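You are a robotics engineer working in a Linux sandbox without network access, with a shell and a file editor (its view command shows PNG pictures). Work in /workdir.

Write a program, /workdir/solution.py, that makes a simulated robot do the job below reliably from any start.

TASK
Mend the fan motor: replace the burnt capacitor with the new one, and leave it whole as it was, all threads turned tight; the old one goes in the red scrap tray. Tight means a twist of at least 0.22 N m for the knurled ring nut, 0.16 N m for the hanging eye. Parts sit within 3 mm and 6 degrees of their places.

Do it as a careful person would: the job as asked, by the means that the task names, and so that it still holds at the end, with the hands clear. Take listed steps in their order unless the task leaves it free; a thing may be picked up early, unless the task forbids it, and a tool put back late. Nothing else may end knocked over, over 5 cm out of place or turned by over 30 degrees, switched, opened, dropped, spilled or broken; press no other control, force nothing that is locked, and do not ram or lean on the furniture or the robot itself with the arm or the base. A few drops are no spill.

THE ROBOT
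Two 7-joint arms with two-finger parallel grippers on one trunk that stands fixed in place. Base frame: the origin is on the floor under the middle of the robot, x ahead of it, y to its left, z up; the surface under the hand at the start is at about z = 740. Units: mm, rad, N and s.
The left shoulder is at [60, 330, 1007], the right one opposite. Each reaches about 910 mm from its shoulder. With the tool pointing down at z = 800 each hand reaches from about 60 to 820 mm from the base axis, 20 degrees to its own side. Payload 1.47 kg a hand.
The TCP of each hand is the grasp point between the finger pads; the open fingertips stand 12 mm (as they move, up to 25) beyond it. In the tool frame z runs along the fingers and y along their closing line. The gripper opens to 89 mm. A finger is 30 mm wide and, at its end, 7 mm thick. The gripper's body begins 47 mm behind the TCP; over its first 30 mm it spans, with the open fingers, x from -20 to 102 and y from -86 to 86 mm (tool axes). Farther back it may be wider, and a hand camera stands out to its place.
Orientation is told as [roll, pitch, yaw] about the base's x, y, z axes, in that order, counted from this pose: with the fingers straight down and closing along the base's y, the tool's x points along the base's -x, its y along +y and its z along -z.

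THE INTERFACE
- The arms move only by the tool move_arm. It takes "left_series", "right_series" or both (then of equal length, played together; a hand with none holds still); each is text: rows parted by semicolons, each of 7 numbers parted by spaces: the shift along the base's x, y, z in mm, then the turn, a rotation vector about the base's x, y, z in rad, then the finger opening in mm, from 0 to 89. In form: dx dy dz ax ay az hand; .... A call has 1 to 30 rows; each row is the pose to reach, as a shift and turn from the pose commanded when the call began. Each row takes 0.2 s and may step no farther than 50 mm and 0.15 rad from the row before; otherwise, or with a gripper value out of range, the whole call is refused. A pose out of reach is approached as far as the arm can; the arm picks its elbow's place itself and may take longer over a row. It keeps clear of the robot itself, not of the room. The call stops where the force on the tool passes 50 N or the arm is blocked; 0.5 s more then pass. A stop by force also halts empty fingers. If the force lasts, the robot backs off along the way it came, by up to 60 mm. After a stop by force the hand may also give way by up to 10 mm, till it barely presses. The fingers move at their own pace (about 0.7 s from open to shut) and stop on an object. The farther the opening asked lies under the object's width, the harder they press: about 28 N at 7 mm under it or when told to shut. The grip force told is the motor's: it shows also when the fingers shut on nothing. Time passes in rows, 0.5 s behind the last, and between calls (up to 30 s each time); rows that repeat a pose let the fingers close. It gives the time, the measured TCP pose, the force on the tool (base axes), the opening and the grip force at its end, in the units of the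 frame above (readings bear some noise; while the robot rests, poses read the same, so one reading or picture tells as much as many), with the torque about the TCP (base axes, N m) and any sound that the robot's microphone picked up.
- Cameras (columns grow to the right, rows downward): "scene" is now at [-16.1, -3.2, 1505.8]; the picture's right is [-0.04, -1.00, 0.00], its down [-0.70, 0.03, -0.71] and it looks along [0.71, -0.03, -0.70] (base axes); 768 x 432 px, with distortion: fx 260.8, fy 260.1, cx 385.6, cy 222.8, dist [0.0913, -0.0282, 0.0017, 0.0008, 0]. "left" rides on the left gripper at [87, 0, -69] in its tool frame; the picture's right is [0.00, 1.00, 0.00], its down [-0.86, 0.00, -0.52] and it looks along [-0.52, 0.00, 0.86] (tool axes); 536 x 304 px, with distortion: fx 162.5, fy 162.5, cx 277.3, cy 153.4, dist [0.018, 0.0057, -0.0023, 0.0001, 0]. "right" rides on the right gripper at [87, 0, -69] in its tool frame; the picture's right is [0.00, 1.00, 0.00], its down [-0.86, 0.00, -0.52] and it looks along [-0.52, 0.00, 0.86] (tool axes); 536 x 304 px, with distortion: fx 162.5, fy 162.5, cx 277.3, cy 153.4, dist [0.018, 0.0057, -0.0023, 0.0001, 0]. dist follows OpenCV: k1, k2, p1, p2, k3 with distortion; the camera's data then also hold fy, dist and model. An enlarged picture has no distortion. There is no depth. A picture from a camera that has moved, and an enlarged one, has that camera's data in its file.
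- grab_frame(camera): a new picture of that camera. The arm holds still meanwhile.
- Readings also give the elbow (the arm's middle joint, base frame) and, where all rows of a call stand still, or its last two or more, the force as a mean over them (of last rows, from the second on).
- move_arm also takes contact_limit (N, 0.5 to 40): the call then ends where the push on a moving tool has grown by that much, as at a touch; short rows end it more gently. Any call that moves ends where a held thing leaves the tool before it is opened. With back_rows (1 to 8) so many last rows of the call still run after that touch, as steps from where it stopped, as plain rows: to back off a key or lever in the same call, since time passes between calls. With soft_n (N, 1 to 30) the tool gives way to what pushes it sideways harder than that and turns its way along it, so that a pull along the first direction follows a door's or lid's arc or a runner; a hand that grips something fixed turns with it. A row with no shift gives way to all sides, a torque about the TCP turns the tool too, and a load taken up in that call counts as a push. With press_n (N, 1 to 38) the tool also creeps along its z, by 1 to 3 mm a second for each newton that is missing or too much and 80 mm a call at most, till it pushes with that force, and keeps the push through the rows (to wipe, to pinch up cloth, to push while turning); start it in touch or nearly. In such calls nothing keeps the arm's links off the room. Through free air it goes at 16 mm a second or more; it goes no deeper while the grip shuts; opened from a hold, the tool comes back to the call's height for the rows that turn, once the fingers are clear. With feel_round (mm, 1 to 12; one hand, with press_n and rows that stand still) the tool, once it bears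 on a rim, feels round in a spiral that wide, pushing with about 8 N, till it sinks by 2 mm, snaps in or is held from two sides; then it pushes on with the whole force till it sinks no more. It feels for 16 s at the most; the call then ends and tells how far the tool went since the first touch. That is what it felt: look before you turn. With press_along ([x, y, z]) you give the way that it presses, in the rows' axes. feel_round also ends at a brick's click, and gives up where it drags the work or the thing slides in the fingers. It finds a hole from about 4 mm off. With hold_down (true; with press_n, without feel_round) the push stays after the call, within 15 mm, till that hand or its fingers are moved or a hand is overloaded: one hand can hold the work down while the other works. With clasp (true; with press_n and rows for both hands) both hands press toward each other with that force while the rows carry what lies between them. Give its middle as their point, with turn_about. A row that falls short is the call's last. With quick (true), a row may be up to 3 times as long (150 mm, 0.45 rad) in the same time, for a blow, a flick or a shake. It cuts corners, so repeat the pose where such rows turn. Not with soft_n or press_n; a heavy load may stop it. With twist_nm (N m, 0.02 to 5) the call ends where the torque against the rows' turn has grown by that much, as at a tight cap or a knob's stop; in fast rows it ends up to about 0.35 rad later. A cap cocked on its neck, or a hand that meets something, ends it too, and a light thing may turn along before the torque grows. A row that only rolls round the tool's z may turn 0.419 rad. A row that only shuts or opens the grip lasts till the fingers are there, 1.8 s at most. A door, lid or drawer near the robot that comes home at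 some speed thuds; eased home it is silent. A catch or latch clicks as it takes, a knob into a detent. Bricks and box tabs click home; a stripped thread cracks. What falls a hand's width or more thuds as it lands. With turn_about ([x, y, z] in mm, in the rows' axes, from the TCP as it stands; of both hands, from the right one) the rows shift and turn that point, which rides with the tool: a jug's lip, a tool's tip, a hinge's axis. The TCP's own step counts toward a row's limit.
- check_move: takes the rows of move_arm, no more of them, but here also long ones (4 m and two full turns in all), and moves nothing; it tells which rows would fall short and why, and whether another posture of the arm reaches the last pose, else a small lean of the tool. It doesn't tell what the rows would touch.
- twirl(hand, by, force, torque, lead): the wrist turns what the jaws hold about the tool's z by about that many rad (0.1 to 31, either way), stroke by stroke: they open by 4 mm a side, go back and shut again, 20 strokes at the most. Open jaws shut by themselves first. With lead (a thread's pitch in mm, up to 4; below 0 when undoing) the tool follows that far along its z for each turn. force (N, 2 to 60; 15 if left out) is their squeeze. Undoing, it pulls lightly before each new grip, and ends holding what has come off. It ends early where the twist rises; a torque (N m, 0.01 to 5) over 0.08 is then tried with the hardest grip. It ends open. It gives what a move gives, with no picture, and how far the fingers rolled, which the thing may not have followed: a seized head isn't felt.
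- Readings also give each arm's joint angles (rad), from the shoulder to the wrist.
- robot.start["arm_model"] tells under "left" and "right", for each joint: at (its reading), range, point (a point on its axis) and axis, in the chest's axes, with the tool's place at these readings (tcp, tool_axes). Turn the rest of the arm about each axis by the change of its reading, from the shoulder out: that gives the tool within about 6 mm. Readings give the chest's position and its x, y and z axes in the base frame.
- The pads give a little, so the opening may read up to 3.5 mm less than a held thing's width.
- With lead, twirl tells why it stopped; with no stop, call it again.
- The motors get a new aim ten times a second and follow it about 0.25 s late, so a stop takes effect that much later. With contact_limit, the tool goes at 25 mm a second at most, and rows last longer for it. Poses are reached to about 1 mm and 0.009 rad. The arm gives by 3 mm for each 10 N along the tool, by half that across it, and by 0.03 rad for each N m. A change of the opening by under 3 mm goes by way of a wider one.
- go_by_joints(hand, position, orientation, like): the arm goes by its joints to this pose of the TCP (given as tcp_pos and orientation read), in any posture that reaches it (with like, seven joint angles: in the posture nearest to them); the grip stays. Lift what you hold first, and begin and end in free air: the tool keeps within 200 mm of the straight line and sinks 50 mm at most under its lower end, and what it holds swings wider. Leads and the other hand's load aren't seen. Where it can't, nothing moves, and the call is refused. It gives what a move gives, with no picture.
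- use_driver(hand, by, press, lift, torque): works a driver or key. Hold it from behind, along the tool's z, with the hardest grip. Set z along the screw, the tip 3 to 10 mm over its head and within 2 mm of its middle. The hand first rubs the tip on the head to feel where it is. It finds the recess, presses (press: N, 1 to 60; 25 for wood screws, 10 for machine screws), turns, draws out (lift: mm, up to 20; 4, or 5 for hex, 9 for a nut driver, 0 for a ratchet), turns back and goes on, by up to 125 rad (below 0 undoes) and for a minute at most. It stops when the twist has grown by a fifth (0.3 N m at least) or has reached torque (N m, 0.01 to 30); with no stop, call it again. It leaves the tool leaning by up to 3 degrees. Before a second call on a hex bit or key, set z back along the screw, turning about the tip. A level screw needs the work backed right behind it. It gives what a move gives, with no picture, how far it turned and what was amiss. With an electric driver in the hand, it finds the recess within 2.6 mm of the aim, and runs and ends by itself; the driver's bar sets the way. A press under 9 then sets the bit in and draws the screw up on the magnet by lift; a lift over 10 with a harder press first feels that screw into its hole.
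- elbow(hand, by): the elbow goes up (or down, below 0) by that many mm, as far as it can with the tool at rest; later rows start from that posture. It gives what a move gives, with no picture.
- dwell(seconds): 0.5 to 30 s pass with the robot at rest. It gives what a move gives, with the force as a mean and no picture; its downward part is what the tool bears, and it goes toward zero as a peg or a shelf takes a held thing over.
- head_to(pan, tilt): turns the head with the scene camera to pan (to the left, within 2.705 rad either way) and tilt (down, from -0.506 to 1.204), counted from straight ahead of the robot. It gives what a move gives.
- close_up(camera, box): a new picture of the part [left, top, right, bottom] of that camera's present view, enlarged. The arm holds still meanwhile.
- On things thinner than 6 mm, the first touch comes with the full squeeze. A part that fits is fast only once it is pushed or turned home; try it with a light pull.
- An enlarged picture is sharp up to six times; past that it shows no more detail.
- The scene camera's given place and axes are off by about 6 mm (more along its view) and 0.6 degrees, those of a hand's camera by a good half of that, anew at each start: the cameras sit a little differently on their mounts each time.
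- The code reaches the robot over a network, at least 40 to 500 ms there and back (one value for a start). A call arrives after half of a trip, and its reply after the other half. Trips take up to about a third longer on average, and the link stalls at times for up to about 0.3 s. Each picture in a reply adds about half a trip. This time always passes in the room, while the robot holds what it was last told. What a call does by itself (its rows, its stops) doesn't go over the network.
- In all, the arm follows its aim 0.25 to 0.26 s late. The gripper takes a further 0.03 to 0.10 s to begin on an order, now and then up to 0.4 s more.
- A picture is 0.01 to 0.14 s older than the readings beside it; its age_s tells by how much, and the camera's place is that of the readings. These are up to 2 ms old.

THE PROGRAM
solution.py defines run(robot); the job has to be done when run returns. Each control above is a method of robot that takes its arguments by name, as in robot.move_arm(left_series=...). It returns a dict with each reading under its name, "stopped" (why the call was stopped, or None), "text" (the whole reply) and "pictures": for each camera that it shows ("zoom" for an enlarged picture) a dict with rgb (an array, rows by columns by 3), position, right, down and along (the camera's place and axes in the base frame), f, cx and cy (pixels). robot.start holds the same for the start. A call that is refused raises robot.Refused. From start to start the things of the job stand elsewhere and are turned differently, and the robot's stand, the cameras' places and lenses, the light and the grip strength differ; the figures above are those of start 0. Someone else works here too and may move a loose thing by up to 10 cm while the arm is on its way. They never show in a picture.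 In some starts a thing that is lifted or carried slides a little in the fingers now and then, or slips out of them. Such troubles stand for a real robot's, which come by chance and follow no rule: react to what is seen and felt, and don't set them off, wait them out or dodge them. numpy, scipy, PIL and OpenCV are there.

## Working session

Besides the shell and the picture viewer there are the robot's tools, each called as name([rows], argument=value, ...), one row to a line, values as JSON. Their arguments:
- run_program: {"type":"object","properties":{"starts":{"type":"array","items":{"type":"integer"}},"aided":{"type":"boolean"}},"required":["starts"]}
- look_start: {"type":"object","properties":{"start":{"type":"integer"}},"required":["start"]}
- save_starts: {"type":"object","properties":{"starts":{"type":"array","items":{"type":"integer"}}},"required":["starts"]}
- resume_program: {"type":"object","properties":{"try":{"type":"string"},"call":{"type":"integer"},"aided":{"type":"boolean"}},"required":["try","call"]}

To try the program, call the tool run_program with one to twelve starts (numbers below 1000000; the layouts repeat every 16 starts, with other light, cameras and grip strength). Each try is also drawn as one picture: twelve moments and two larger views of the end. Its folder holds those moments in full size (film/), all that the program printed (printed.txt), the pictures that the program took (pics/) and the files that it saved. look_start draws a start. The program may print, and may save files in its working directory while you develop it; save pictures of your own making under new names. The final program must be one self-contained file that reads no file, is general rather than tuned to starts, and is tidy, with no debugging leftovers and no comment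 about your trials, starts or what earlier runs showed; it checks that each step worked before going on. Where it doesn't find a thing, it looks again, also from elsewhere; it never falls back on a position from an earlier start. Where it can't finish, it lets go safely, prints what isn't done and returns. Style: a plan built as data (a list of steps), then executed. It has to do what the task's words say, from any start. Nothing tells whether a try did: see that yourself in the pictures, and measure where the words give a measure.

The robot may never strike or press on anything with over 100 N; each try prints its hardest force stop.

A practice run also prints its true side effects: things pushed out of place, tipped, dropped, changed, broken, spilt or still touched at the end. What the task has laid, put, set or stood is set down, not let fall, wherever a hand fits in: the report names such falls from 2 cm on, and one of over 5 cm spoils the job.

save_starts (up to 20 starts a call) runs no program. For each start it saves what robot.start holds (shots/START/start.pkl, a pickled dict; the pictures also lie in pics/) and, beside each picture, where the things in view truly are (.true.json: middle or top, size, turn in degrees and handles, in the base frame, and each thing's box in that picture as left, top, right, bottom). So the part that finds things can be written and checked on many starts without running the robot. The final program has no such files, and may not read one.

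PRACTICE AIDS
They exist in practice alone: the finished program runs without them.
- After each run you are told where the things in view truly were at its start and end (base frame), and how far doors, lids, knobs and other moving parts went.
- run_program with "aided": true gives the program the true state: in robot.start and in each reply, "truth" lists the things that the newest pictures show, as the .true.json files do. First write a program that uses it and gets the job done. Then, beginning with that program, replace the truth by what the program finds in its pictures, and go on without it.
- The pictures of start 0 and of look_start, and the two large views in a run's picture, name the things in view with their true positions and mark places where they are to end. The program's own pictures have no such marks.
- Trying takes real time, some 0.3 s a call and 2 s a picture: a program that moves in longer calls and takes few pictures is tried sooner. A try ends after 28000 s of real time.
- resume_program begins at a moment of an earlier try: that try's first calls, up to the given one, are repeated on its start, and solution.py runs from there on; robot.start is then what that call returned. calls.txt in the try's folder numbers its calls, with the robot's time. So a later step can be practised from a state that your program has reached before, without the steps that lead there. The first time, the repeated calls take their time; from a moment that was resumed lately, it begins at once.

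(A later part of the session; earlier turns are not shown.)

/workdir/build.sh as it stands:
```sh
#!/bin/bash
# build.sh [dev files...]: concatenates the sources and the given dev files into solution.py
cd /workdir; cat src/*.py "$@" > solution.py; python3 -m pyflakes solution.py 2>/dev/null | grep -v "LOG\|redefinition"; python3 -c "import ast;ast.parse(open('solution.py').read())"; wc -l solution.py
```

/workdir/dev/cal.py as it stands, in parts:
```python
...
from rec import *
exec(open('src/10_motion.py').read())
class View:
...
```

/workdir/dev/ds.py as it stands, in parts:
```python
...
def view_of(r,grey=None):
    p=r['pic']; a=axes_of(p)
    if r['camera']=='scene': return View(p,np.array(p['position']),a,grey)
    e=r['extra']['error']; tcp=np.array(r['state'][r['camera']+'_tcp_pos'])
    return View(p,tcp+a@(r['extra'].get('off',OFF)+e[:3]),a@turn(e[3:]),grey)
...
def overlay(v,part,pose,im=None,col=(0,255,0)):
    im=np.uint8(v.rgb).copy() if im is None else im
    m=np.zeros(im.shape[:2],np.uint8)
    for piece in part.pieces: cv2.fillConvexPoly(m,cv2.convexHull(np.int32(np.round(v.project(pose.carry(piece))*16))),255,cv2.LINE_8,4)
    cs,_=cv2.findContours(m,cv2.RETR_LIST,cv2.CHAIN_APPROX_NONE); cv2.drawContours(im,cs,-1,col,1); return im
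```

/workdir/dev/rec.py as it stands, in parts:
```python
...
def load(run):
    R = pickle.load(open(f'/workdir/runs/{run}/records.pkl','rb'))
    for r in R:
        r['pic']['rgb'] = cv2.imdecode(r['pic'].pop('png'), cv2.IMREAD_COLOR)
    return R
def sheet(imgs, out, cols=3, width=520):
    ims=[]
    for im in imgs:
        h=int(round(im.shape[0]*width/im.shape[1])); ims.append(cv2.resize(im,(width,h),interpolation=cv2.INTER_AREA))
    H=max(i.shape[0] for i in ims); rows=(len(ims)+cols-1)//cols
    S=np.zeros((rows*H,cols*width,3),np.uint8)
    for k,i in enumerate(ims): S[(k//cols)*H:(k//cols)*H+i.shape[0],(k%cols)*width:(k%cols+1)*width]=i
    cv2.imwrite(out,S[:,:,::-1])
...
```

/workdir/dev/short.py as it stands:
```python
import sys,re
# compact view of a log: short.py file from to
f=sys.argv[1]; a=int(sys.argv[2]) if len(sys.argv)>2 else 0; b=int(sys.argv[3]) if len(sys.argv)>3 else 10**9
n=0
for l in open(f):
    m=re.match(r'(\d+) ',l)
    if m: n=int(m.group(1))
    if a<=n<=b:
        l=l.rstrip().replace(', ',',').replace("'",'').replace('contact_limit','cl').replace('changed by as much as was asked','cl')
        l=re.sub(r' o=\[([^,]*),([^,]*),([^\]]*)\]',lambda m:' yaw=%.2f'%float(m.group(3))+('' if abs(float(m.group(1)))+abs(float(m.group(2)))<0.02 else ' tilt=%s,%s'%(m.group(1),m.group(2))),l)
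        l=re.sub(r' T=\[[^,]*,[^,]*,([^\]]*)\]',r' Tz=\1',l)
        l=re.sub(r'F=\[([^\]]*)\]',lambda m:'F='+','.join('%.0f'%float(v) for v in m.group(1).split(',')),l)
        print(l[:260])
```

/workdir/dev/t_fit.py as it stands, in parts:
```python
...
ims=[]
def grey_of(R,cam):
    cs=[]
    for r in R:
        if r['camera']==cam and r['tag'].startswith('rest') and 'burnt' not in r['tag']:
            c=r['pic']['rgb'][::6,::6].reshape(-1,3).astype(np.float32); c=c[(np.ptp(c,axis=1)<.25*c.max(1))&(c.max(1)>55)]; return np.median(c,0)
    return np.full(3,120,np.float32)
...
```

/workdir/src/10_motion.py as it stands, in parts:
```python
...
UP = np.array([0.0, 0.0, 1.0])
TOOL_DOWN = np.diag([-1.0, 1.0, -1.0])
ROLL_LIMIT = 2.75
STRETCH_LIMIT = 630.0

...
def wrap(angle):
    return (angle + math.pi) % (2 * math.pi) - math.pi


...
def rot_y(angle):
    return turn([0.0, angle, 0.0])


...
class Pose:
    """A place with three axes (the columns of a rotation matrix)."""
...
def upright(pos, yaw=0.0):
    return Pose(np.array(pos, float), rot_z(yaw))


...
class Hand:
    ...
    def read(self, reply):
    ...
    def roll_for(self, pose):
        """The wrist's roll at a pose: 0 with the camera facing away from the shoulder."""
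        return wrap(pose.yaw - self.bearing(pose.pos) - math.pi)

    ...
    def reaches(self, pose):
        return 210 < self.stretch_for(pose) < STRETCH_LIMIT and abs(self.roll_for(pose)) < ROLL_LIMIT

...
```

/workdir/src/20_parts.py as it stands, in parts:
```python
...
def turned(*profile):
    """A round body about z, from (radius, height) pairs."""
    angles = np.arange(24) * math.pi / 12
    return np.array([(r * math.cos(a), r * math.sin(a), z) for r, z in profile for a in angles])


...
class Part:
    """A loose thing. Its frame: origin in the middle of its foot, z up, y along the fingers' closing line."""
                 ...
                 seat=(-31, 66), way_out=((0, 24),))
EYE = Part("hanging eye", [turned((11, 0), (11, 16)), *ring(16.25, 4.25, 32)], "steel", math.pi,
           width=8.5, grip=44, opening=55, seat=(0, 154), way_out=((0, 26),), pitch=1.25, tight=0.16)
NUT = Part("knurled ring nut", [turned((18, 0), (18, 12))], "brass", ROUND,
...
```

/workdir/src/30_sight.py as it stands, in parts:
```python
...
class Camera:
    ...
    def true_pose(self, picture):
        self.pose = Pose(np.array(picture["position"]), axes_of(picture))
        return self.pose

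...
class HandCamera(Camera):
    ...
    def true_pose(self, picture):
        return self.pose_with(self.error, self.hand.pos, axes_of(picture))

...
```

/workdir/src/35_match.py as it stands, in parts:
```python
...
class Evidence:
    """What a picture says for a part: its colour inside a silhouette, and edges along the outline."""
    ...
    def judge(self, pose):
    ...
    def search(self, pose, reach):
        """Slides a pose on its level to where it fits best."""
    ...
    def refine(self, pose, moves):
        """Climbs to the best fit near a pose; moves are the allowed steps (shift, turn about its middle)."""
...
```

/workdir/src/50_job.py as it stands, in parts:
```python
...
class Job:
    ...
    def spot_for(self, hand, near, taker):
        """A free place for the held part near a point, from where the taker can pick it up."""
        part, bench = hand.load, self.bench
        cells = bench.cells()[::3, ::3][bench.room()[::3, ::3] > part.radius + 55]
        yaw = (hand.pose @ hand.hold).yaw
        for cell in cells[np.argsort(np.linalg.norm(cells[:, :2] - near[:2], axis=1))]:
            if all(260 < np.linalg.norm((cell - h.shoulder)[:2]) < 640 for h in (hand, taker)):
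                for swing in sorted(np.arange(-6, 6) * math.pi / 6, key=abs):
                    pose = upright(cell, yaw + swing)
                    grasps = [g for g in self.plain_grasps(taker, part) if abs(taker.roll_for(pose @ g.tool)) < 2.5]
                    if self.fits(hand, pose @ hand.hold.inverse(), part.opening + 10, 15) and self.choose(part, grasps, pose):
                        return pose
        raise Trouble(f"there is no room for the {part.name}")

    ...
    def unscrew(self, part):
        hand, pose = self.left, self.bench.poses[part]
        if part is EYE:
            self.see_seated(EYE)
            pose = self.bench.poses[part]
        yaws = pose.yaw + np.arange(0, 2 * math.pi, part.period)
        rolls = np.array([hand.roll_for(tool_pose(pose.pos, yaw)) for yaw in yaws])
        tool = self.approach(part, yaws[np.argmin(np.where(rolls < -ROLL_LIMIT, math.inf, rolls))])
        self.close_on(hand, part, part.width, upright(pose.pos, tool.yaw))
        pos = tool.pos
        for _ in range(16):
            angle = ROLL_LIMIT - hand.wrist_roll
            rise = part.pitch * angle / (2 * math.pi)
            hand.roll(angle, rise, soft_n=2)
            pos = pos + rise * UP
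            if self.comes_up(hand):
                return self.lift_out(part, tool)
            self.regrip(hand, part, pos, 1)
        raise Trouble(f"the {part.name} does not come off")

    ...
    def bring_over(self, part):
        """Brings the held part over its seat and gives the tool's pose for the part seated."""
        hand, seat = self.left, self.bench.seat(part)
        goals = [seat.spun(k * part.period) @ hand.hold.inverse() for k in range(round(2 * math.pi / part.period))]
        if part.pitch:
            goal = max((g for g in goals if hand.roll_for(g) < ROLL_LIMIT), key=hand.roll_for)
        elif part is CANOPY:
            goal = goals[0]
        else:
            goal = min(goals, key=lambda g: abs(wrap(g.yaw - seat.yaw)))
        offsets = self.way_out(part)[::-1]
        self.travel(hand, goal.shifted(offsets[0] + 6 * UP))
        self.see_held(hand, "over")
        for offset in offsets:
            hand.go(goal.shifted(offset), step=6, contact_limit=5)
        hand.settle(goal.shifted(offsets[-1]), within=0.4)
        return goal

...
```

View /tmp/a.png

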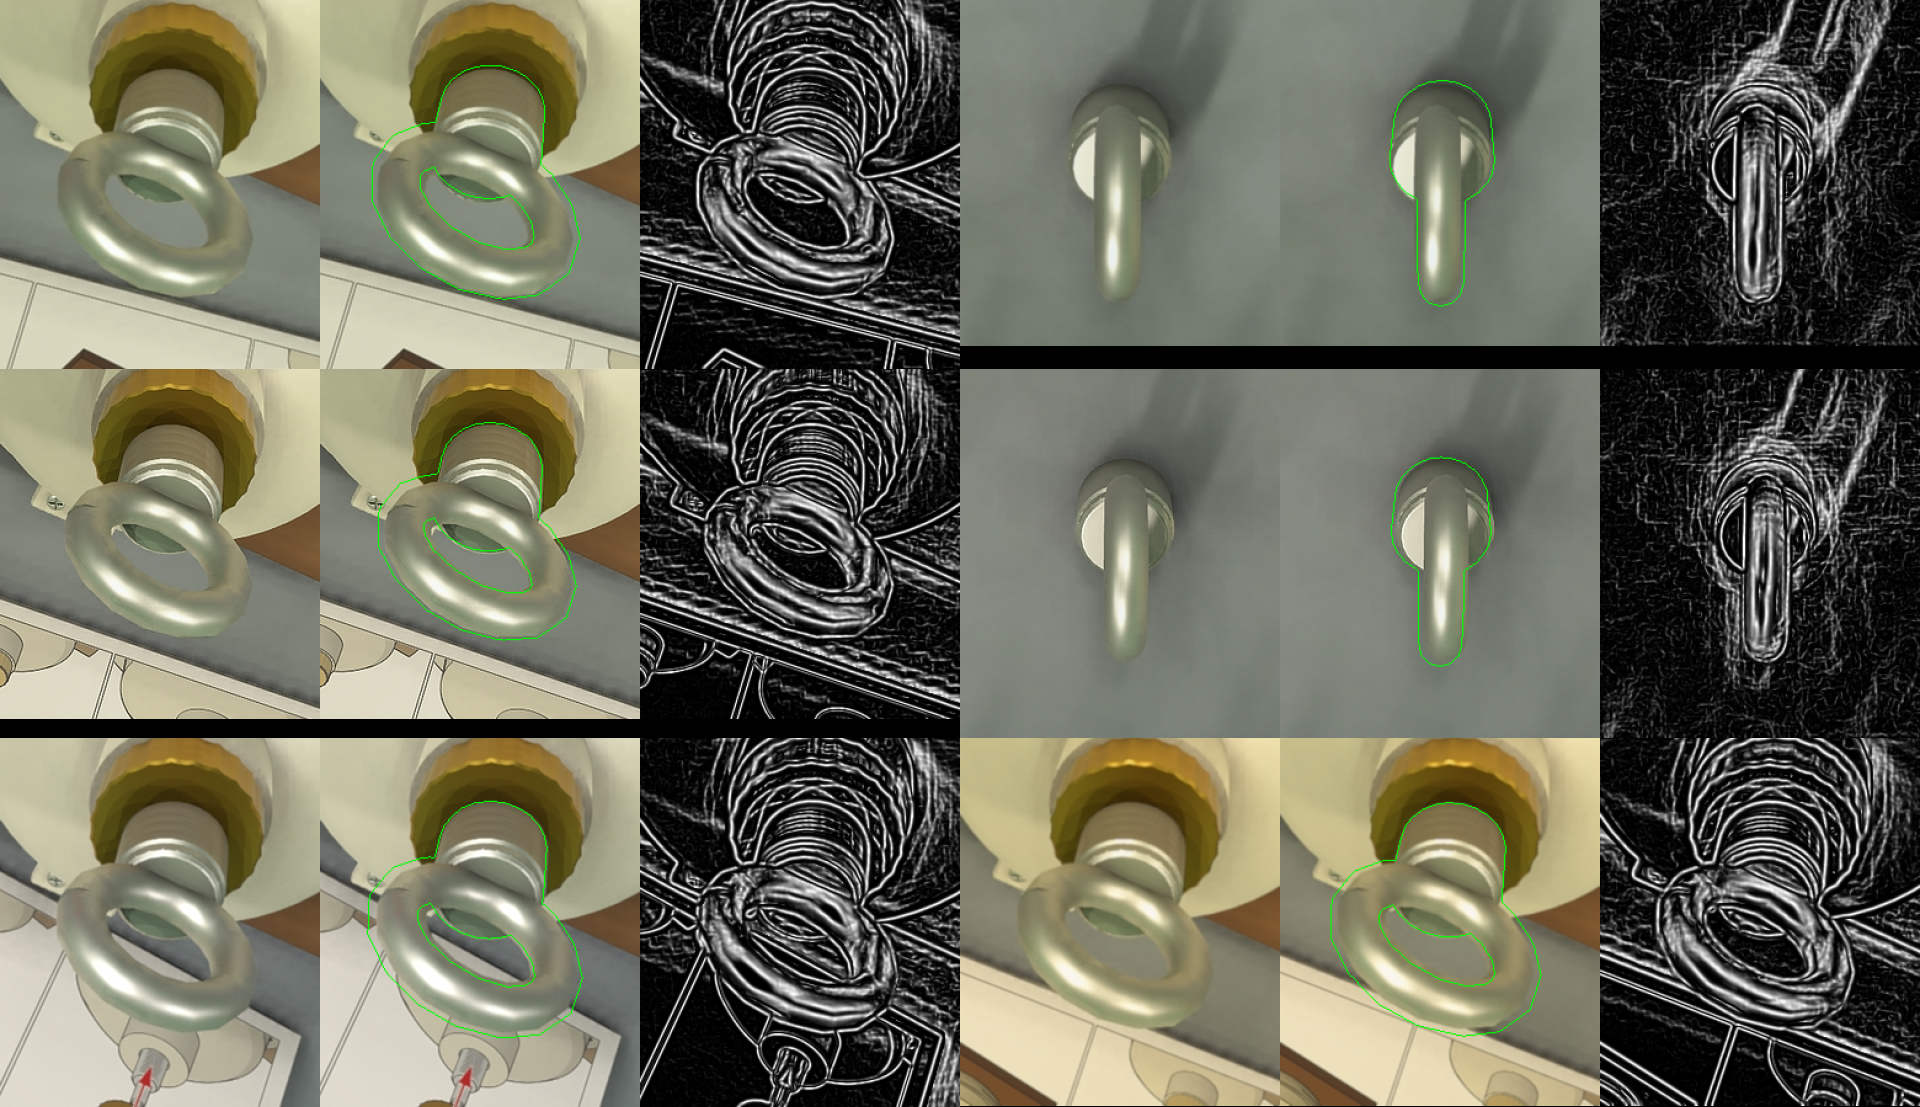

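```bash
cd /workdir; cat > dev/t_shape.py <<'E'
exec(open('/workdir/dev/t_fit.py').read().split("if __name__")[0])
from scipy.ndimage import map_coordinates
def ring(radius, wire, height):
    section = turned((wire, 0.0))[::2] + [radius, 0, 0]
    sections = [section @ rot_y(a).T + height * UP for a in np.arange(33) * math.pi / 16]
    return [np.vstack(pair) for pair in zip(sections, sections[1:])]
data=[]
for run in sys.argv[1:]:
    R=load(run)
    for r in R:
        if r['tag'] not in ('rest hanging eye','seat hanging eye'): continue
        v=view_of(r,grey_of(R,r['camera'])); g=Pose(*r['extra']['guess'])
        if r['tag'].startswith('seat'): g=upright(g.pos,true_pose(r,EYE).yaw)
        data.append((Evidence(v,EYE,g.pos),g,v))
def mk(x): return Part('e',[turned((x[3],x[4]),(x[3],16)),*ring(*x[:3])],'steel',math.pi)
def f(x):
    p=mk(x); s=0
    for E,g,v in data: E.part=p; s+=E.judge(g).outline
    return -s/len(data)
x0=np.array([15.5,4,31.5,10.7,0.5])
b=minimize(f,x0,method='Nelder-Mead',options=dict(initial_simplex=np.vstack([x0,x0+np.eye(5)*.5]),maxfev=200)); print(b.x,b.fun)
for E,g,v in data:
    E.part=mk(b.x); m=E.refine(g,SLIDE_AND_SPIN); print(np.round(m.pose.pos-g.pos,1),round(math.degrees(wrap(m.pose.yaw-g.yaw)),1),m.outline,E.judge(g).outline)
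    ims.append(overlay(v,E.part,m.pose))
sheet(ims,'/tmp/a.png',3,620)
E
python3 dev/t_shape.py 015_start1 015_start3 015_start10 015_start14
```

```text
[14.70799832  4.06042125 32.21547016 11.0876272   0.78345348] -0.30032864212989807
[0.7 0.2 0. ] 1.2 0.47065848 0.29311424
[-0.6 -0.5  0. ] 1.7 0.3906996 0.20454599
[0.2 0.4 0. ] 1.3 0.39062184 0.3068443
[ 1.2 -1.   0. ] 0.2 0.35469005 0.2515739
[-0.1  0.3  0. ] 0.2 0.43481302 0.3670267
[-0.4 -0.3  0. ] -0.6 0.47490105 0.3788668
```

```bash
cd /workdir; grep -n "=====\|TROUBLE" runs/015_start10/log.txt | tail -5; python3 dev/short.py runs/015_start10/log.txt | sed -n '/===== screw_on knurled/,$p' | cut -c1-190 | head -42; python3 - <<'E'
import pickle
s=pickle.load(open('/workdir/shots/0/start.pkl','rb'))
print([j['range'] for j in s['arm_model']['left']['joints']] if 'joints' in s['arm_model']['left'] else s['arm_model']['left'])
E
```

```text
244:   # ===== plug_in new capacitor
276:   # ===== plug_in clip
314:   # ===== plug_in canopy
348:   # ===== screw_on knurled ring nut
383:   # TROUBLE the fingers missed the knurled ring nut
   # ===== screw_on knurled ring nut
301 t=435.1 l [2: -4.77 5.63 29.6 -0.0002 -0.0004 0.169 52] p=[693.9,306.4,949.0] yaw=0.43 F=-0,-0,-1 Tz=0.0 op=51.4 j7=-2.18
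302 t=437.2 l [8: -28.3 32.6 -2.1 -0.0024 0 1.01 52] p=[666.7,338.3,945.6] yaw=1.45 F=0,0,-1 Tz=0.01 op=51.4 j7=-1.18
303 t=441.8 l [20: -79.2 93.1 -96.7 0.0078 0.0081 2.78 52] p=[588.1,431.6,849.5] yaw=-2.06 F=1,0,-0 Tz=0.0 op=51.4 j7=1.40
304 t=444.0 l [8: -32.3 37 -39.3 -0.0021 -0.0001 1.12 52] p=[555.5,469.1,809.7] yaw=-0.94 F=0,0,-0 Tz=0.01 op=51.4 j7=2.38
305 close_up  {camera: left,box: [230,132,322,184]}
   # rest knurled ring nut moved [-0.8  0.4 -0.2] -90 0
306 t=444.8 l [1: 0.327 -0.476 -29.5 -0.0024 -0.0018 -0.0068 52] p=[556.4,468.9,781.2] yaw=-0.95 F=0,0,-0 Tz=-0.02 op=51.4 j7=2.41
307 t=445.6 l [1: -0.459 -0.221 -0.783 -0.002 0.0055 0.0026 52] p=[555.2,468.5,780.2] yaw=-0.95 F=-1,-0,0 Tz=0.01 op=51.4 j7=2.41
308 t=446.3 l [1: 0.501 0.0992 0.017 -0.0012 -0.0038 0.0026 52] p=[555.4,468.5,780.3] yaw=-0.95 F=0,-1,0 Tz=0.01 op=51.4 j7=2.41
309 t=447.5 l [3: 0.427 0.124 -14.4 -0.0015 -0.0048 0.0032 52]{cl: 8} p=[556.1,468.8,766.0] yaw=-0.95 F=1,-0,-0 Tz=0.01 op=51.4 j7=2.42
310 t=448.6 l [1: 0 0 0 0 0 0 0] p=[556.2,469.1,766.1] yaw=-0.95 F=-1,-1,3 Tz=0.0 op=36.1 j7=2.42
311 t=449.9 l [3: 0 0 22 0 0 0 0] p=[556.8,468.5,787.7] yaw=-0.95 F=-0,-0,-1 Tz=-0.03 op=36.1 j7=2.40
312 close_up  {camera: left,box: [205,158,344,237]}
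   # held knurled ring nut lifted off(tool) [ 0.5  0.5 -0.2] tilt 0
313 t=454.6 l [20: 67.5 -79.1 94.7 0 -0 -2.76 0] p=[623.4,389.2,881.9] yaw=2.58 F=0,0,-0 Tz=-0.03 op=36.1 j7=-0.09
314 t=458.0 l [14: 48.1 -55.3 66.8 0.0026 -0.0058 -1.93 0] p=[670.9,333.8,949.5] yaw=0.65 F=1,0,0 Tz=0.02 op=36.1 j7=-1.96
315 t=460.5 l [9: 29.3 -33.5 2.6 0.0011 0.0001 -1.17 0] p=[699.3,300.9,951.4] yaw=-0.48 F=-0,-0,-1 Tz=-0.03 op=36.1 j7=-3.06
316 close_up  {camera: left,box: [208,154,354,237]}
   # held knurled ring nut over off(tool) [ 0.6 -0.  -0.5] tilt 0
317 t=461.3 l [1: 0.915 -0.594 -5.3 0.0019 0.0035 -0.0378 0]{cl: 5} p=[699.3,300.7,950.8] yaw=-0.49 F=-1,-0,-1 Tz=0.01 op=36.1 j7=-3.06
318 t=462.1 l [1: 0.732 -0.315 -3.76 0.0019 0.0035 -0.0254 0] p=[699.3,301.4,950.0] yaw=-0.49 F=0,0,-1 Tz=0.0 op=36.1 j7=-3.06
319 t=462.8 l [1: 0.732 -0.875 -3.12 0.0016 0.0028 -0.0254 0] p=[699.5,301.3,948.8] yaw=-0.49 F=-1,-0,-1 Tz=0.02 op=36.1 j7=-3.06
320 t=463.7 l [1: 0.572 -0.795 -2.16 0.0016 0.0028 -0.0254 0] p=[699.5,301.2,948.8] yaw=-0.50 F=-1,0,-1 Tz=0.0 op=36.1 j7=-3.06
321 t=467.0 l [18: -0 -0 -44.7 0 0 0 0]{cl: 4.0} p=[698.7,301.1,919.9] yaw=-0.50 F=-0,0,-0 Tz=-0.02 op=36.1 j7=-3.05 STOP row 14 cl; the
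322 close_up  {camera: left,box: [209,155,354,237]}
   # held knurled ring nut in off(tool) [-0.1  0.1  0. ] tilt 0
323 t=467.9 l [1: 0 0 0 0 0 0.296 0]{press_n: 4,soft_n: 2,twist_nm: 0.1} p=[698.8,300.2,919.4] yaw=-0.20 F=2,-2,-0 Tz=-0.02 op=36.1 j7=-2.75
324 t=469.0 l [3: 0 0 6 0 0 0 0]{cl: 6} p=[699.0,301.8,923.6] yaw=-0.20 F=-1,-0,-1 Tz=0.04 op=36.1 j7=-2.75
   # caught False
325 t=470.0 l [1: 0 0 0 0 0 0 52] p=[699.0,301.8,923.7] yaw=-0.20 F=0,-1,0 Tz=0.03 op=52.2 j7=-2.75
326 t=473.3 l [14: 0 0 0 0 0 5.5 52] p=[698.6,301.0,925.2] yaw=-0.98 F=1,-0,1 Tz=-0.03 op=52.2 j7=2.75
327 t=474.1 l [1: 1.39 -0.658 -1.28 0.0073 0.0049 -0.0059 52] p=[699.7,300.8,923.9] yaw=-0.99 F=-1,-1,0 Tz=0.02 op=52.2 j7=2.73
328 t=474.9 l [1: 0.508 -0.498 -0.24 -0.0005 -0.0022 0.0045 52] p=[700.9,299.8,924.1] yaw=-0.99 F=0,0,1 Tz=0.01 op=52.2 j7=2.73
329 t=476.2 l [1: 0 0 0 0 0 0 0] p=[700.3,299.3,924.4] yaw=-0.99 F=-1,-2,3 Tz=-0.06 op=7.7 j7=2.74
   # TROUBLE the fingers missed the knurled ring nut
330 close_up  {camera: left,box: [0,0,536,304]}
331 close_up  {camera: scene,box: [202,163,407,279]}
   # [(canopy,[700.0,300.0,840.0],0),(new capacitor,[669.0,300.0,820.0],0),(knurled ring nut,[700.0,300.0,893.0],0),(hanging eye,[479.0,350.0,766.0],0),(fan scrap tray,None,None),(leaflet,[9
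{'at': [1.20271, -0.69098, -0.44331, 1.91079, -0.28938, 1.8607, -2.37469], 'range': [[-3.05433, 3.05433], [-2.02458, 2.05949], [-3.05433, 3.05433], [-0.05236, 3.15905], [-3.05433, 3.05433], [-1.65806, 3.10669], [-3.05433, 3.05433]], 'point': [[60.0, 330.0, 0.0], [60.0, 330.0, 0.0], [-7.2, 504.2, 225.8], [27.0, 478.2, 256.0], [263.3, 281.1, 425.1], [263.3, 281.1, 425.1], [318.1, 228.3, 328.1]], 'axis': [[0.0, 0.0, -1.0], [0.933, 0.3598, 0.0], [0.2293, -0.5947, -0.7706], [0.7239, 0.6334, -0.2734], [-0.6899, 0.6651, -0.2858], [0.694, 0.7199, 0.0001], [0.0, -0.0001, 1.0]], 'slides': [False, False, False, False, False, False, False], 'tcp': [318.1, 228.4, 178.3], 'tool_axes': [[-1.0, 0.0002, 0.0], [0.0002, 1.0, 0.0001], [0.0, 0.0001, -1.0]]}
```

```bash
cd /workdir; python3 - <<'E'
import re
p='src/10_motion.py'; s=open(p).read()
s=s.replace("ROLL_LIMIT = 2.75\n","ROLL_LIMIT = 2.75   # of the wrist, as read\nROLL_PLANNED = 2.45  # of the wrist, as foreseen\n")
s=s.replace("and abs(self.roll_for(pose)) < ROLL_LIMIT","and abs(self.roll_for(pose)) < ROLL_PLANNED")
open(p,'w').write(s)
p='src/20_parts.py'; s=open(p).read()
s=s.replace("*ring(16.25, 4.25, 32)","*ring(15, 4, 32)").replace("width=8.5, grip=44","width=8, grip=44")
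open(p,'w').write(s)
p='src/50_job.py'; s=open(p).read()
s=s.replace("np.where(rolls < -ROLL_LIMIT, math.inf, rolls)","np.where(rolls < -2.2, math.inf, rolls)")
s=s.replace("if hand.roll_for(g) < ROLL_LIMIT), key","if hand.roll_for(g) < 2.1), key")
s=s.replace("if abs(taker.roll_for(pose @ g.tool)) < 2.5]","if abs(taker.roll_for(pose @ g.tool)) < 2.2]")
open(p,'w').write(s)
E
./build.sh dev/aided.py dev/log.py
```

```text
1182 solution.py
```

run_program(starts=[16,17,18,20,21,22,23,24,25,27,28,31], aided=true)

```text
start 16: the program ran to its end; ended at 373 s after 234 calls; force stops 0; side effects: none; picture: runs/016_start16/film.png
truly, at the start (base frame, mm): canopy middle [700.0, 150.0, 840.0], turned -90.0 degrees; new capacitor middle [556.0, 76.0, 754.0], turned -96.0 degrees; knurled ring nut middle [700.0, 150.0, 884.0], turned -90.0 degrees; hanging eye middle [700.0, 150.0, 920.0], turned -90.0 degrees; fan scrap tray top [730.0, -210.0, 744.0], turned -90.0 degrees
truly, at the end (base frame, mm): canopy middle [541.0, -71.0, 778.0], turned -90.0 degrees; new capacitor middle [556.0, 76.0, 754.0], turned -96.0 degrees; retaining clip middle [510.0, 305.0, 756.0], turned -150.0 degrees; knurled ring nut middle [601.0, 350.0, 746.0], turned 117.0 degrees; hanging eye middle [479.0, 201.0, 766.0], turned -67.0 degrees; burnt capacitor middle [731.0, -210.0, 758.0], turned 0.0 degrees; fan scrap tray top [730.0, -210.0, 744.0], turned -90.0 degrees; red scrap tray middle [730.0, -210.0, 755.0], turned -90.0 degrees; leaflet middle [963.0, 70.0, 873.0], turned -105.0 degrees
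TROUBLE in plug_in new capacitor : the new capacitor is out of reach

start 17: the program ran to its end; ended at 874 s after 495 calls; force stops 0; side effects: none; picture: runs/016_start17/film.png
truly, at the start (base frame, mm): canopy middle [600.0, 150.0, 840.0], turned -90.0 degrees; new capacitor middle [496.0, -126.0, 754.0], turned -133.0 degrees; knurled ring nut middle [600.0, 150.0, 884.0], turned -90.0 degrees; hanging eye middle [600.0, 150.0, 920.0], turned -90.0 degrees; fan scrap tray top [642.0, -92.0, 744.0], turned 92.0 degrees
truly, at the end (base frame, mm): canopy middle [601.0, 150.0, 840.0], turned -90.0 degrees; new capacitor middle [569.0, 150.0, 820.0], turned -90.0 degrees; knurled ring nut middle [600.0, 150.0, 884.0], turned 55.0 degrees; hanging eye middle [600.0, 150.0, 920.0], turned -179.0 degrees; burnt capacitor middle [627.0, -84.0, 758.0], turned -178.0 degrees; fan scrap tray top [638.0, -92.0, 744.0], turned 93.0 degrees
done

start 18: the program ran to its end; ended at 345 s after 223 calls; force stops 0; side effects: none; picture: runs/016_start18/film.png
truly, at the start (base frame, mm): canopy middle [600.0, 50.0, 840.0], turned -90.0 degrees; new capacitor middle [685.0, -113.0, 754.0], turned -58.0 degrees; knurled ring nut middle [600.0, 50.0, 884.0], turned -90.0 degrees; hanging eye middle [600.0, 50.0, 920.0], turned -90.0 degrees; fan scrap tray top [501.0, -200.0, 744.0], turned 177.0 degrees
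truly, at the end (base frame, mm): canopy middle [344.0, 124.0, 778.0], turned -94.0 degrees; new capacitor middle [685.0, -113.0, 754.0], turned -58.0 degrees; knurled ring nut middle [390.0, -25.0, 746.0], turned 87.0 degrees; hanging eye middle [600.0, 273.0, 766.0], turned -52.0 degrees; burnt capacitor middle [502.0, -202.0, 758.0], turned -93.0 degrees; fan scrap tray top [501.0, -200.0, 744.0], turned 177.0 degrees; leaflet middle [826.0, 7.0, 873.0], turned -88.0 degrees; red scrap tray middle [501.0, -200.0, 755.0], turned 177.0 degrees
TROUBLE in plug_in new capacitor : the new capacitor is out of reach

start 20: the program ran to its end; ended at 27 s after 21 calls; force stops 0; side effects: none; picture: runs/016_start20/film.png
truly, at the start (base frame, mm): canopy middle [600.0, 250.0, 840.0], turned -90.0 degrees; new capacitor middle [600.0, 50.0, 754.0], turned 164.0 degrees; knurled ring nut middle [600.0, 250.0, 884.0], turned -90.0 degrees; hanging eye middle [600.0, 250.0, 920.0], turned -90.0 degrees; fan scrap tray top [560.0, -54.0, 744.0], turned -180.0 degrees
truly, at the end (base frame, mm): canopy middle [600.0, 250.0, 840.0], turned -90.0 degrees; new capacitor middle [600.0, 50.0, 754.0], turned 164.0 degrees; knurled ring nut middle [600.0, 250.0, 884.0], turned -90.0 degrees; hanging eye middle [600.0, 250.0, 920.0], turned -90.0 degrees; fan scrap tray top [560.0, -54.0, 744.0], turned -180.0 degrees; leaflet middle [824.0, 319.0, 873.0], turned -77.0 degrees; red scrap tray middle [560.0, -54.0, 755.0], turned -180.0 degrees
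TROUBLE in measure_motor : the motor's vents are not in sight

start 21: the program ran to its end; ended at 618 s after 368 calls; force stops 0; side effects: none; picture: runs/016_start21/film.png
truly, at the start (base frame, mm): canopy middle [600.0, 200.0, 840.0], turned -90.0 degrees; new capacitor middle [480.0, 44.0, 754.0], turned 42.0 degrees; knurled ring nut middle [600.0, 200.0, 884.0], turned -90.0 degrees; hanging eye middle [600.0, 200.0, 920.0], turned -90.0 degrees; fan scrap tray top [630.0, -160.0, 744.0], turned -90.0 degrees
truly, at the end (base frame, mm): canopy middle [600.0, 201.0, 840.0], turned -90.0 degrees; new capacitor middle [569.0, 200.0, 820.0], turned -90.0 degrees; knurled ring nut middle [600.0, 200.0, 893.0], turned 163.0 degrees; hanging eye middle [614.0, 425.0, 766.0], turned -30.0 degrees; burnt capacitor middle [630.0, -160.0, 758.0], turned 180.0 degrees; fan scrap tray top [630.0, -160.0, 744.0], turned -90.0 degrees; leaflet middle [867.0, 310.0, 873.0], turned -97.0 degrees; red scrap tray middle [630.0, -160.0, 755.0], turned -90.0 degrees
TROUBLE in screw_on knurled ring nut : the fingers missed the knurled ring nut

start 22: the program ran to its end; ended at 546 s after 364 calls; force stops 0; side effects: none; picture: runs/016_start22/film.png
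truly, at the start (base frame, mm): canopy middle [650.0, 250.0, 840.0], turned -90.0 degrees; new capacitor middle [451.0, 196.0, 754.0], turned -114.0 degrees; knurled ring nut middle [650.0, 250.0, 884.0], turned -90.0 degrees; hanging eye middle [650.0, 250.0, 920.0], turned -90.0 degrees; fan scrap tray top [654.0, 11.0, 744.0], turned -126.0 degrees
truly, at the end (base frame, mm): canopy middle [650.0, 249.0, 840.0], turned -90.0 degrees; new capacitor middle [619.0, 250.0, 820.0], turned -90.0 degrees; knurled ring nut middle [650.0, 250.0, 893.0], turned 144.0 degrees; hanging eye middle [600.0, 468.0, 766.0], turned -61.0 degrees; burnt capacitor middle [654.0, 8.0, 758.0], turned -36.0 degrees; fan scrap tray top [654.0, 11.0, 744.0], turned -126.0 degrees; leaflet middle [901.0, 271.0, 873.0], turned -105.0 degrees; red scrap tray middle [654.0, 11.0, 755.0], turned -126.0 degrees
TROUBLE in screw_on knurled ring nut : the fingers missed the knurled ring nut

start 23: the program ran to its end; ended at 117 s after 78 calls; force stops 0; side effects: none; picture: runs/016_start23/film.png
truly, at the start (base frame, mm): canopy middle [600.0, 200.0, 840.0], turned -90.0 degrees; new capacitor middle [390.0, 156.0, 754.0], turned -159.0 degrees; knurled ring nut middle [600.0, 200.0, 884.0], turned -90.0 degrees; hanging eye middle [600.0, 200.0, 920.0], turned -90.0 degrees; fan scrap tray top [630.0, -160.0, 744.0], turned -90.0 degrees
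truly, at the end (base frame, mm): canopy middle [600.0, 200.0, 840.0], turned -90.0 degrees; new capacitor middle [390.0, 156.0, 754.0], turned -159.0 degrees; knurled ring nut middle [600.0, 200.0, 884.0], turned -90.0 degrees; hanging eye middle [489.0, 47.0, 766.0], turned -86.0 degrees; fan scrap tray top [630.0, -160.0, 744.0], turned -90.0 degrees; red scrap tray middle [630.0, -160.0, 755.0], turned -90.0 degrees; leaflet middle [862.0, 103.0, 873.0], turned -101.0 degrees
TROUBLE in park : the hanging eye slipped out of the fingers

start 24: the program ran to its end; ended at 739 s after 477 calls; force stops 0; side effects: none; picture: runs/016_start24/film.png
truly, at the start (base frame, mm): canopy middle [600.0, 150.0, 840.0], turned -90.0 degrees; new capacitor middle [675.0, -12.0, 754.0], turned -18.0 degrees; knurled ring nut middle [600.0, 150.0, 884.0], turned -90.0 degrees; hanging eye middle [600.0, 150.0, 920.0], turned -90.0 degrees; fan scrap tray top [630.0, -210.0, 744.0], turned -90.0 degrees
truly, at the end (base frame, mm): canopy middle [601.0, 149.0, 840.0], turned -90.0 degrees; new capacitor middle [569.0, 150.0, 820.0], turned -90.0 degrees; knurled ring nut middle [600.0, 150.0, 884.0], turned 58.0 degrees; hanging eye middle [600.0, 150.0, 920.0], turned 117.0 degrees; burnt capacitor middle [630.0, -210.0, 758.0], turned 180.0 degrees; fan scrap tray top [630.0, -210.0, 744.0], turned -90.0 degrees
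done

start 25: the program ran to its end; ended at 606 s after 360 calls; force stops 0; side effects: none; picture: runs/016_start25/film.png
truly, at the start (base frame, mm): canopy middle [650.0, 200.0, 840.0], turned -90.0 degrees; new capacitor middle [703.0, -18.0, 754.0], turned -9.0 degrees; knurled ring nut middle [650.0, 200.0, 884.0], turned -90.0 degrees; hanging eye middle [650.0, 200.0, 920.0], turned -90.0 degrees; fan scrap tray top [680.0, -160.0, 744.0], turned -90.0 degrees
truly, at the end (base frame, mm): canopy middle [651.0, 200.0, 840.0], turned -90.0 degrees; new capacitor middle [619.0, 200.0, 820.0], turned -90.0 degrees; knurled ring nut middle [650.0, 200.0, 893.0], turned 93.0 degrees; hanging eye middle [570.0, 409.0, 766.0], turned -37.0 degrees; burnt capacitor middle [680.0, -159.0, 758.0], turned -180.0 degrees; fan scrap tray top [680.0, -160.0, 744.0], turned -90.0 degrees; leaflet middle [940.0, 94.0, 873.0], turned -93.0 degrees; red scrap tray middle [680.0, -160.0, 755.0], turned -90.0 degrees
TROUBLE in screw_on knurled ring nut : the knurled ring nut slipped out of the fingers

start 27: the program ran to its end; ended at 681 s after 451 calls; force stops 0; side effects: none; picture: runs/016_start27/film.png
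truly, at the start (base frame, mm): canopy middle [600.0, 250.0, 840.0], turned -90.0 degrees; new capacitor middle [464.0, 359.0, 754.0], turned 61.0 degrees; knurled ring nut middle [600.0, 250.0, 884.0], turned -90.0 degrees; hanging eye middle [600.0, 250.0, 920.0], turned -90.0 degrees; fan scrap tray top [630.0, -110.0, 744.0], turned -90.0 degrees
truly, at the end (base frame, mm): canopy middle [601.0, 250.0, 840.0], turned -90.0 degrees; new capacitor middle [569.0, 250.0, 820.0], turned -90.0 degrees; knurled ring nut middle [600.0, 250.0, 884.0], turned 57.0 degrees; hanging eye middle [600.0, 250.0, 920.0], turned -174.0 degrees; burnt capacitor middle [612.0, -100.0, 758.0], turned -179.0 degrees; fan scrap tray top [624.0, -110.0, 744.0], turned -90.0 degrees
done

start 28: the program ran to its end; ended at 454 s after 295 calls; force stops 1, the hardest at 53 N; side effects: capacitor clip is still touched; picture: runs/016_start28/film.png
truly, at the start (base frame, mm): canopy middle [700.0, 150.0, 840.0], turned -90.0 degrees; new capacitor middle [720.0, -40.0, 754.0], turned 133.0 degrees; knurled ring nut middle [700.0, 150.0, 884.0], turned -90.0 degrees; hanging eye middle [700.0, 150.0, 920.0], turned -90.0 degrees; fan scrap tray top [730.0, -210.0, 744.0], turned -90.0 degrees
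truly, at the end (base frame, mm): canopy middle [467.0, 19.0, 778.0], turned -90.0 degrees; new capacitor middle [669.0, 150.0, 820.0], turned -90.0 degrees; retaining clip middle [692.0, 188.0, 891.0], turned -42.0 degrees; knurled ring nut middle [556.0, 320.0, 746.0], turned 117.0 degrees; hanging eye middle [482.0, 201.0, 766.0], turned -69.0 degrees; burnt capacitor middle [731.0, -209.0, 758.0], turned 0.0 degrees; fan scrap tray top [730.0, -210.0, 744.0], turned -90.0 degrees; leaflet middle [939.0, 195.0, 873.0], turned -77.0 degrees; red scrap tray middle [730.0, -210.0, 755.0], turned -90.0 degrees
TROUBLE in plug_in clip : the left hand was stopped on its way

start 31: the program ran to its end; ended at 419 s after 247 calls; force stops 0; side effects: none; picture: runs/016_start31/film.png
truly, at the start (base frame, mm): canopy middle [650.0, 150.0, 840.0], turned -90.0 degrees; new capacitor middle [711.0, -26.0, 754.0], turned -177.0 degrees; knurled ring nut middle [650.0, 150.0, 884.0], turned -90.0 degrees; hanging eye middle [650.0, 150.0, 920.0], turned -90.0 degrees; fan scrap tray top [611.0, -168.0, 744.0], turned -179.0 degrees
truly, at the end (base frame, mm): canopy middle [404.0, 52.0, 778.0], turned -90.0 degrees; new capacitor middle [636.0, -43.0, 754.0], turned -176.0 degrees; retaining clip middle [688.0, 379.0, 756.0], turned -150.0 degrees; knurled ring nut middle [466.0, 275.0, 746.0], turned 115.0 degrees; hanging eye middle [586.0, 363.0, 766.0], turned -40.0 degrees; burnt capacitor middle [611.0, -167.0, 758.0], turned -179.0 degrees; fan scrap tray top [611.0, -168.0, 744.0], turned -179.0 degrees; red scrap tray middle [611.0, -168.0, 755.0], turned -179.0 degrees; leaflet middle [921.0, 220.0, 873.0], turned -102.0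 degrees
TROUBLE in plug_in new capacitor : the fingers missed the new capacitor
```

```bash
cd /workdir; python3 dev/short.py runs/016_start21/log.txt | sed -n '/===== screw_on knurled/,$p' | cut -c1-170 | tail -26;  python3 dev/short.py runs/016_start25/log.txt | sed -n '/===== screw_on knurled/,$p' | cut -c1-170 | tail -22; grep -h "caught" runs/016*/log.txt
```

```text
349 t=590.3 l [1: 0 0 0 0 0 0 0] p=[389.4,276.8,766.4] yaw=-1.26 F=-1,-0,1 Tz=0.0 op=34.9 j7=2.06
350 t=591.7 l [3: 0 0 22 0 0 0 0] p=[389.4,276.4,787.8] yaw=-1.26 F=-0,0,-1 Tz=0.04 op=34.9 j7=1.97
351 close_up  {camera: left,box: [199,151,351,237]}
   # held knurled ring nut lifted off(tool) [ 0.8 -0.2  1. ] tilt 0
352 t=594.2 l [6: 169 -60.2 161 0 -0 -0.0373 0] p=[559.0,216.5,946.5] yaw=-1.29 F=0,-0,-1 Tz=0.02 op=34.9 j7=2.18
353 t=595.3 l [1: 41.4 -15.3 5.9 0.0017 0.0015 -0.0156 0] p=[599.1,202.5,950.3] yaw=-1.31 F=0,-0,-0 Tz=0.04 op=34.9 j7=2.24
354 close_up  {camera: left,box: [199,151,352,237]}
   # held knurled ring nut over off(tool) [0.7 0.1 1.5] tilt 0
355 t=596.7 l [1: 1.27 -1.32 -3.9 0.0017 -0.0026 0.0004 0]{cl: 5} p=[600.1,200.3,949.1] yaw=-1.31 F=-0,0,-1 Tz=-0.02 op=34.9 j7=2.24
356 t=597.7 l [1: 0.214 0.703 -2.16 0.0014 -0.0021 0.0003 0] p=[601.0,200.6,946.9] yaw=-1.31 F=-1,-0,-1 Tz=0.01 op=34.9 j7=2.25
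357 t=598.8 l [1: -0.506 0.463 -0.4 -0.0055 0.0052 0.0004 0] p=[601.0,201.0,946.9] yaw=-1.31 F=0,-0,-1 Tz=0.03 op=34.9 j7=2.24
358 t=599.7 l [1: -0.506 0.143 -0.4 0.002 -0.0011 0.0003 0] p=[599.8,200.9,947.6] yaw=-1.31 F=0,1,-2 Tz=0.04 op=34.9 j7=2.24
359 t=603.3 l [18: -0 -0 -43.2 0 0 0 0]{cl: 4.0} p=[602.2,201.8,920.6] yaw=-1.31 F=1,-0,0 Tz=-0.01 op=34.9 j7=2.25 STOP row 14 cl; the
360 close_up  {camera: left,box: [199,151,352,237]}
   # held knurled ring nut in off(tool) [ 0.4 -0.1  0.8] tilt 0
361 t=608.0 l [17: 0 0 0 0 0 -5 0]{press_n: 4,soft_n: 2,twist_nm: 0.1} p=[600.8,200.5,916.9] yaw=-0.04 F=-2,-3,-1 Tz=0.0 op=34.9 j7=-2.43
362 t=609.3 l [3: 0 0 6 0 0 0 0]{cl: 6} p=[600.7,201.8,922.3] yaw=-0.03 F=-1,0,-0 Tz=-0.03 op=34.9 j7=-2.43
   # caught False
363 t=610.5 l [1: 0 0 0 0 0 0 52] p=[601.0,201.5,922.9] yaw=-0.03 F=1,0,1 Tz=-0.01 op=51.9 j7=-2.43
364 t=613.9 l [13: 0 0 0 0 0 5.24 52] p=[602.2,202.3,922.3] yaw=-1.07 F=-0,0,-1 Tz=-0.04 op=51.9 j7=2.44
365 t=614.9 l [1: -1.46 -1.01 0 -0.0042 -0.0041 -0.0082 52] p=[600.7,201.0,922.6] yaw=-1.08 F=0,0,0 Tz=-0.05 op=51.9 j7=2.43
366 t=616.5 l [1: 0 0 0 0 0 0 0] p=[600.1,199.9,924.2] yaw=-1.09 F=-1,-2,4 Tz=0.04 op=7.5 j7=2.42
   # TROUBLE the fingers missed the knurled ring nut
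367 close_up  {camera: left,box: [0,0,536,304]}
368 close_up  {camera: scene,box: [199,178,445,316]}
   # [(canopy,[600.0,201.0,840.0],0),(new capacitor,[569.0,200.0,820.0],0),(knurled ring nut,[600.0,200.0,893.0],0),(hanging eye,[614.0,425.0,766.0],0),(fan scrap tray,No
343 t=580.7 l [2: -7.18 2 28.2 0.0001 -0.0002 0.157 52] p=[641.8,202.3,945.2] yaw=0.42 F=-0,0,0 Tz=0.04 op=51.5 j7=-2.21
344 t=583.1 l [7: -42.3 11.7 1.17 0.0005 0.0029 0.941 52] p=[599.8,213.6,946.7] yaw=1.36 F=1,-0,1 Tz=-0.01 op=51.5 j7=-1.37
345 t=588.0 l [20: -127 35.6 -105 0.0001 0.0059 2.78 52] p=[473.3,249.1,842.4] yaw=-2.14 F=1,-0,-1 Tz=0.01 op=51.5 j7=1.22
346 t=590.0 l [6: -39 10.8 -32.5 -0.0019 0.0013 0.833 52] p=[433.5,260.2,810.0] yaw=-1.31 F=-1,-1,0 Tz=-0.01 op=51.5 j7=2.02
347 close_up  {camera: left,box: [224,125,330,185]}
   # rest knurled ring nut moved [-0.3  0.1  0.1] -105 0
348 t=591.8 l [1: 0.844 -0.262 -30.1 0 0 -0.0024 52] p=[432.7,258.4,779.1] yaw=-1.31 F=0,0,0 Tz=0.0 op=51.5 j7=2.09
349 t=592.8 l [1: 1.32 1.23 0.642 0.0002 -0.0008 0.0013 52] p=[434.7,260.6,780.0] yaw=-1.31 F=0,-1,0 Tz=0.01 op=51.5 j7=2.08
350 t=593.9 l [1: -0.285 -0.53 -0.0781 0 0 0.0013 52] p=[434.8,260.5,780.1] yaw=-1.31 F=0,0,0 Tz=0.0 op=51.5 j7=2.08
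351 t=594.9 l [1: -0.365 -0.45 -0.158 0 0 0.0013 52] p=[434.8,260.5,780.1] yaw=-1.31 F=0,-1,1 Tz=-0.02 op=51.5 j7=2.08
352 t=596.4 l [3: -0.456 -0.562 -14.5 0 0 0.0016 52]{cl: 8} p=[435.2,259.4,765.3] yaw=-1.31 F=-0,0,1 Tz=0.0 op=51.5 j7=2.15
353 t=597.6 l [1: -0.685 0.43 0.242 0 0 0.0029 52] p=[433.9,259.9,765.2] yaw=-1.30 F=0,-0,1 Tz=0.0 op=51.5 j7=2.16
354 t=599.3 l [1: 0 0 0 0 0 0 0] p=[433.8,259.9,765.2] yaw=-1.30 F=0,0,-0 Tz=0.0 op=34.7 j7=2.16
355 t=600.9 l [3: 0 0 22 0 0 0 0] p=[433.5,259.5,788.5] yaw=-1.30 F=-1,-1,-2 Tz=0.03 op=34.7 j7=2.08
356 close_up  {camera: left,box: [199,151,352,238]}
   # held knurled ring nut lifted off(tool) [0.5 0.6 0.2] tilt 0
357 t=603.4 l [6: 166 -45.2 160 0.0004 -0.0015 0.0003 0] p=[598.6,215.1,947.1] yaw=-1.30 F=-1,0,-0 Tz=0.0 op=34.7 j7=2.17
358 t=605.1 l [2: 51.5 -14.5 4.1 0.0011 -0.0039 0.0004 0] p=[650.6,199.4,953.3] yaw=-1.30 F=0,-0,0 Tz=0.0 op=0.0 j7=2.23 STOP row 2 the held thing left the tool; the comm
   # TROUBLE the knurled ring nut slipped out of the fingers
359 close_up  {camera: left,box: [0,0,536,304]}
360 close_up  {camera: scene,box: [203,165,443,300]}
   # [(canopy,[651.0,200.0,840.0],0),(new capacitor,[619.0,200.0,820.0],0),(knurled ring nut,[650.0,200.0,893.0],0),(hanging eye,[570.0,409.0,766.0],0),(fan scrap tray,No
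   # caught True
   # caught True
   # caught False
   # caught False
   # caught True
   # caught True
   # caught True
   # caught True
```

```bash
cd /workdir; for s in 16 17 18 21 22 23 24 25 27 28 31; do echo "== $s"; grep -h "# held\|# rest" runs/016_start$s/log.txt | python3 -c "
import sys,re
for l in sys.stdin:
    v=[float(x) for x in re.search(r'\[([^\]]*)\]',l).group(1).split()]
    if max(abs(x) for x in v)>1.7: print(l.strip())
"; done
```

```text
== 16
# held hanging eye before down off(tool) [0.3 0.9 1.8] tilt 0
# held knurled ring nut out off(tool) [0.1 0.5 1.9] tilt 0
# held knurled ring nut before down off(tool) [-0.   0.2  1.9] tilt 0
# held canopy out off(tool) [0.  0.7 2.8] tilt 0
# held canopy before down off(tool) [-0.2  0.2  2. ] tilt 0
# held clip out off(tool) [-0.1 -0.2  3. ] tilt 0
# held clip before down off(tool) [0.2 1.  1.9] tilt 0
# held burnt capacitor out off(tool) [0.  0.  2.2] tilt 0
# held burnt capacitor before down off(tool) [ 0.9 -0.1  3.4] tilt 0
# rest burnt capacitor moved [-0.9  0.3 -2.2] 0 0
== 17
# rest burnt capacitor moved [-4.2  0.3  0. ] 0 0
# rest clip moved [-2.3 -0.9  0.3] 0 0
# rest knurled ring nut moved [ -7.9 -89.6   0.3] -110 0
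== 18
== 21
== 22
# held clip over off(tool) [-0.4 -0.1  4.5] tilt 0
# held clip in off(tool) [-0.2  0.1  3.9] tilt 0
== 23
== 24
== 25
# held hanging eye before down off(tool) [2.1 0.9 0.1] tilt 0
# held burnt capacitor before down off(tool) [-0.3  1.6  2.5] tilt 0
== 27
# rest burnt capacitor moved [-5.6  0.3  0. ] 1 0
== 28
== 31
```

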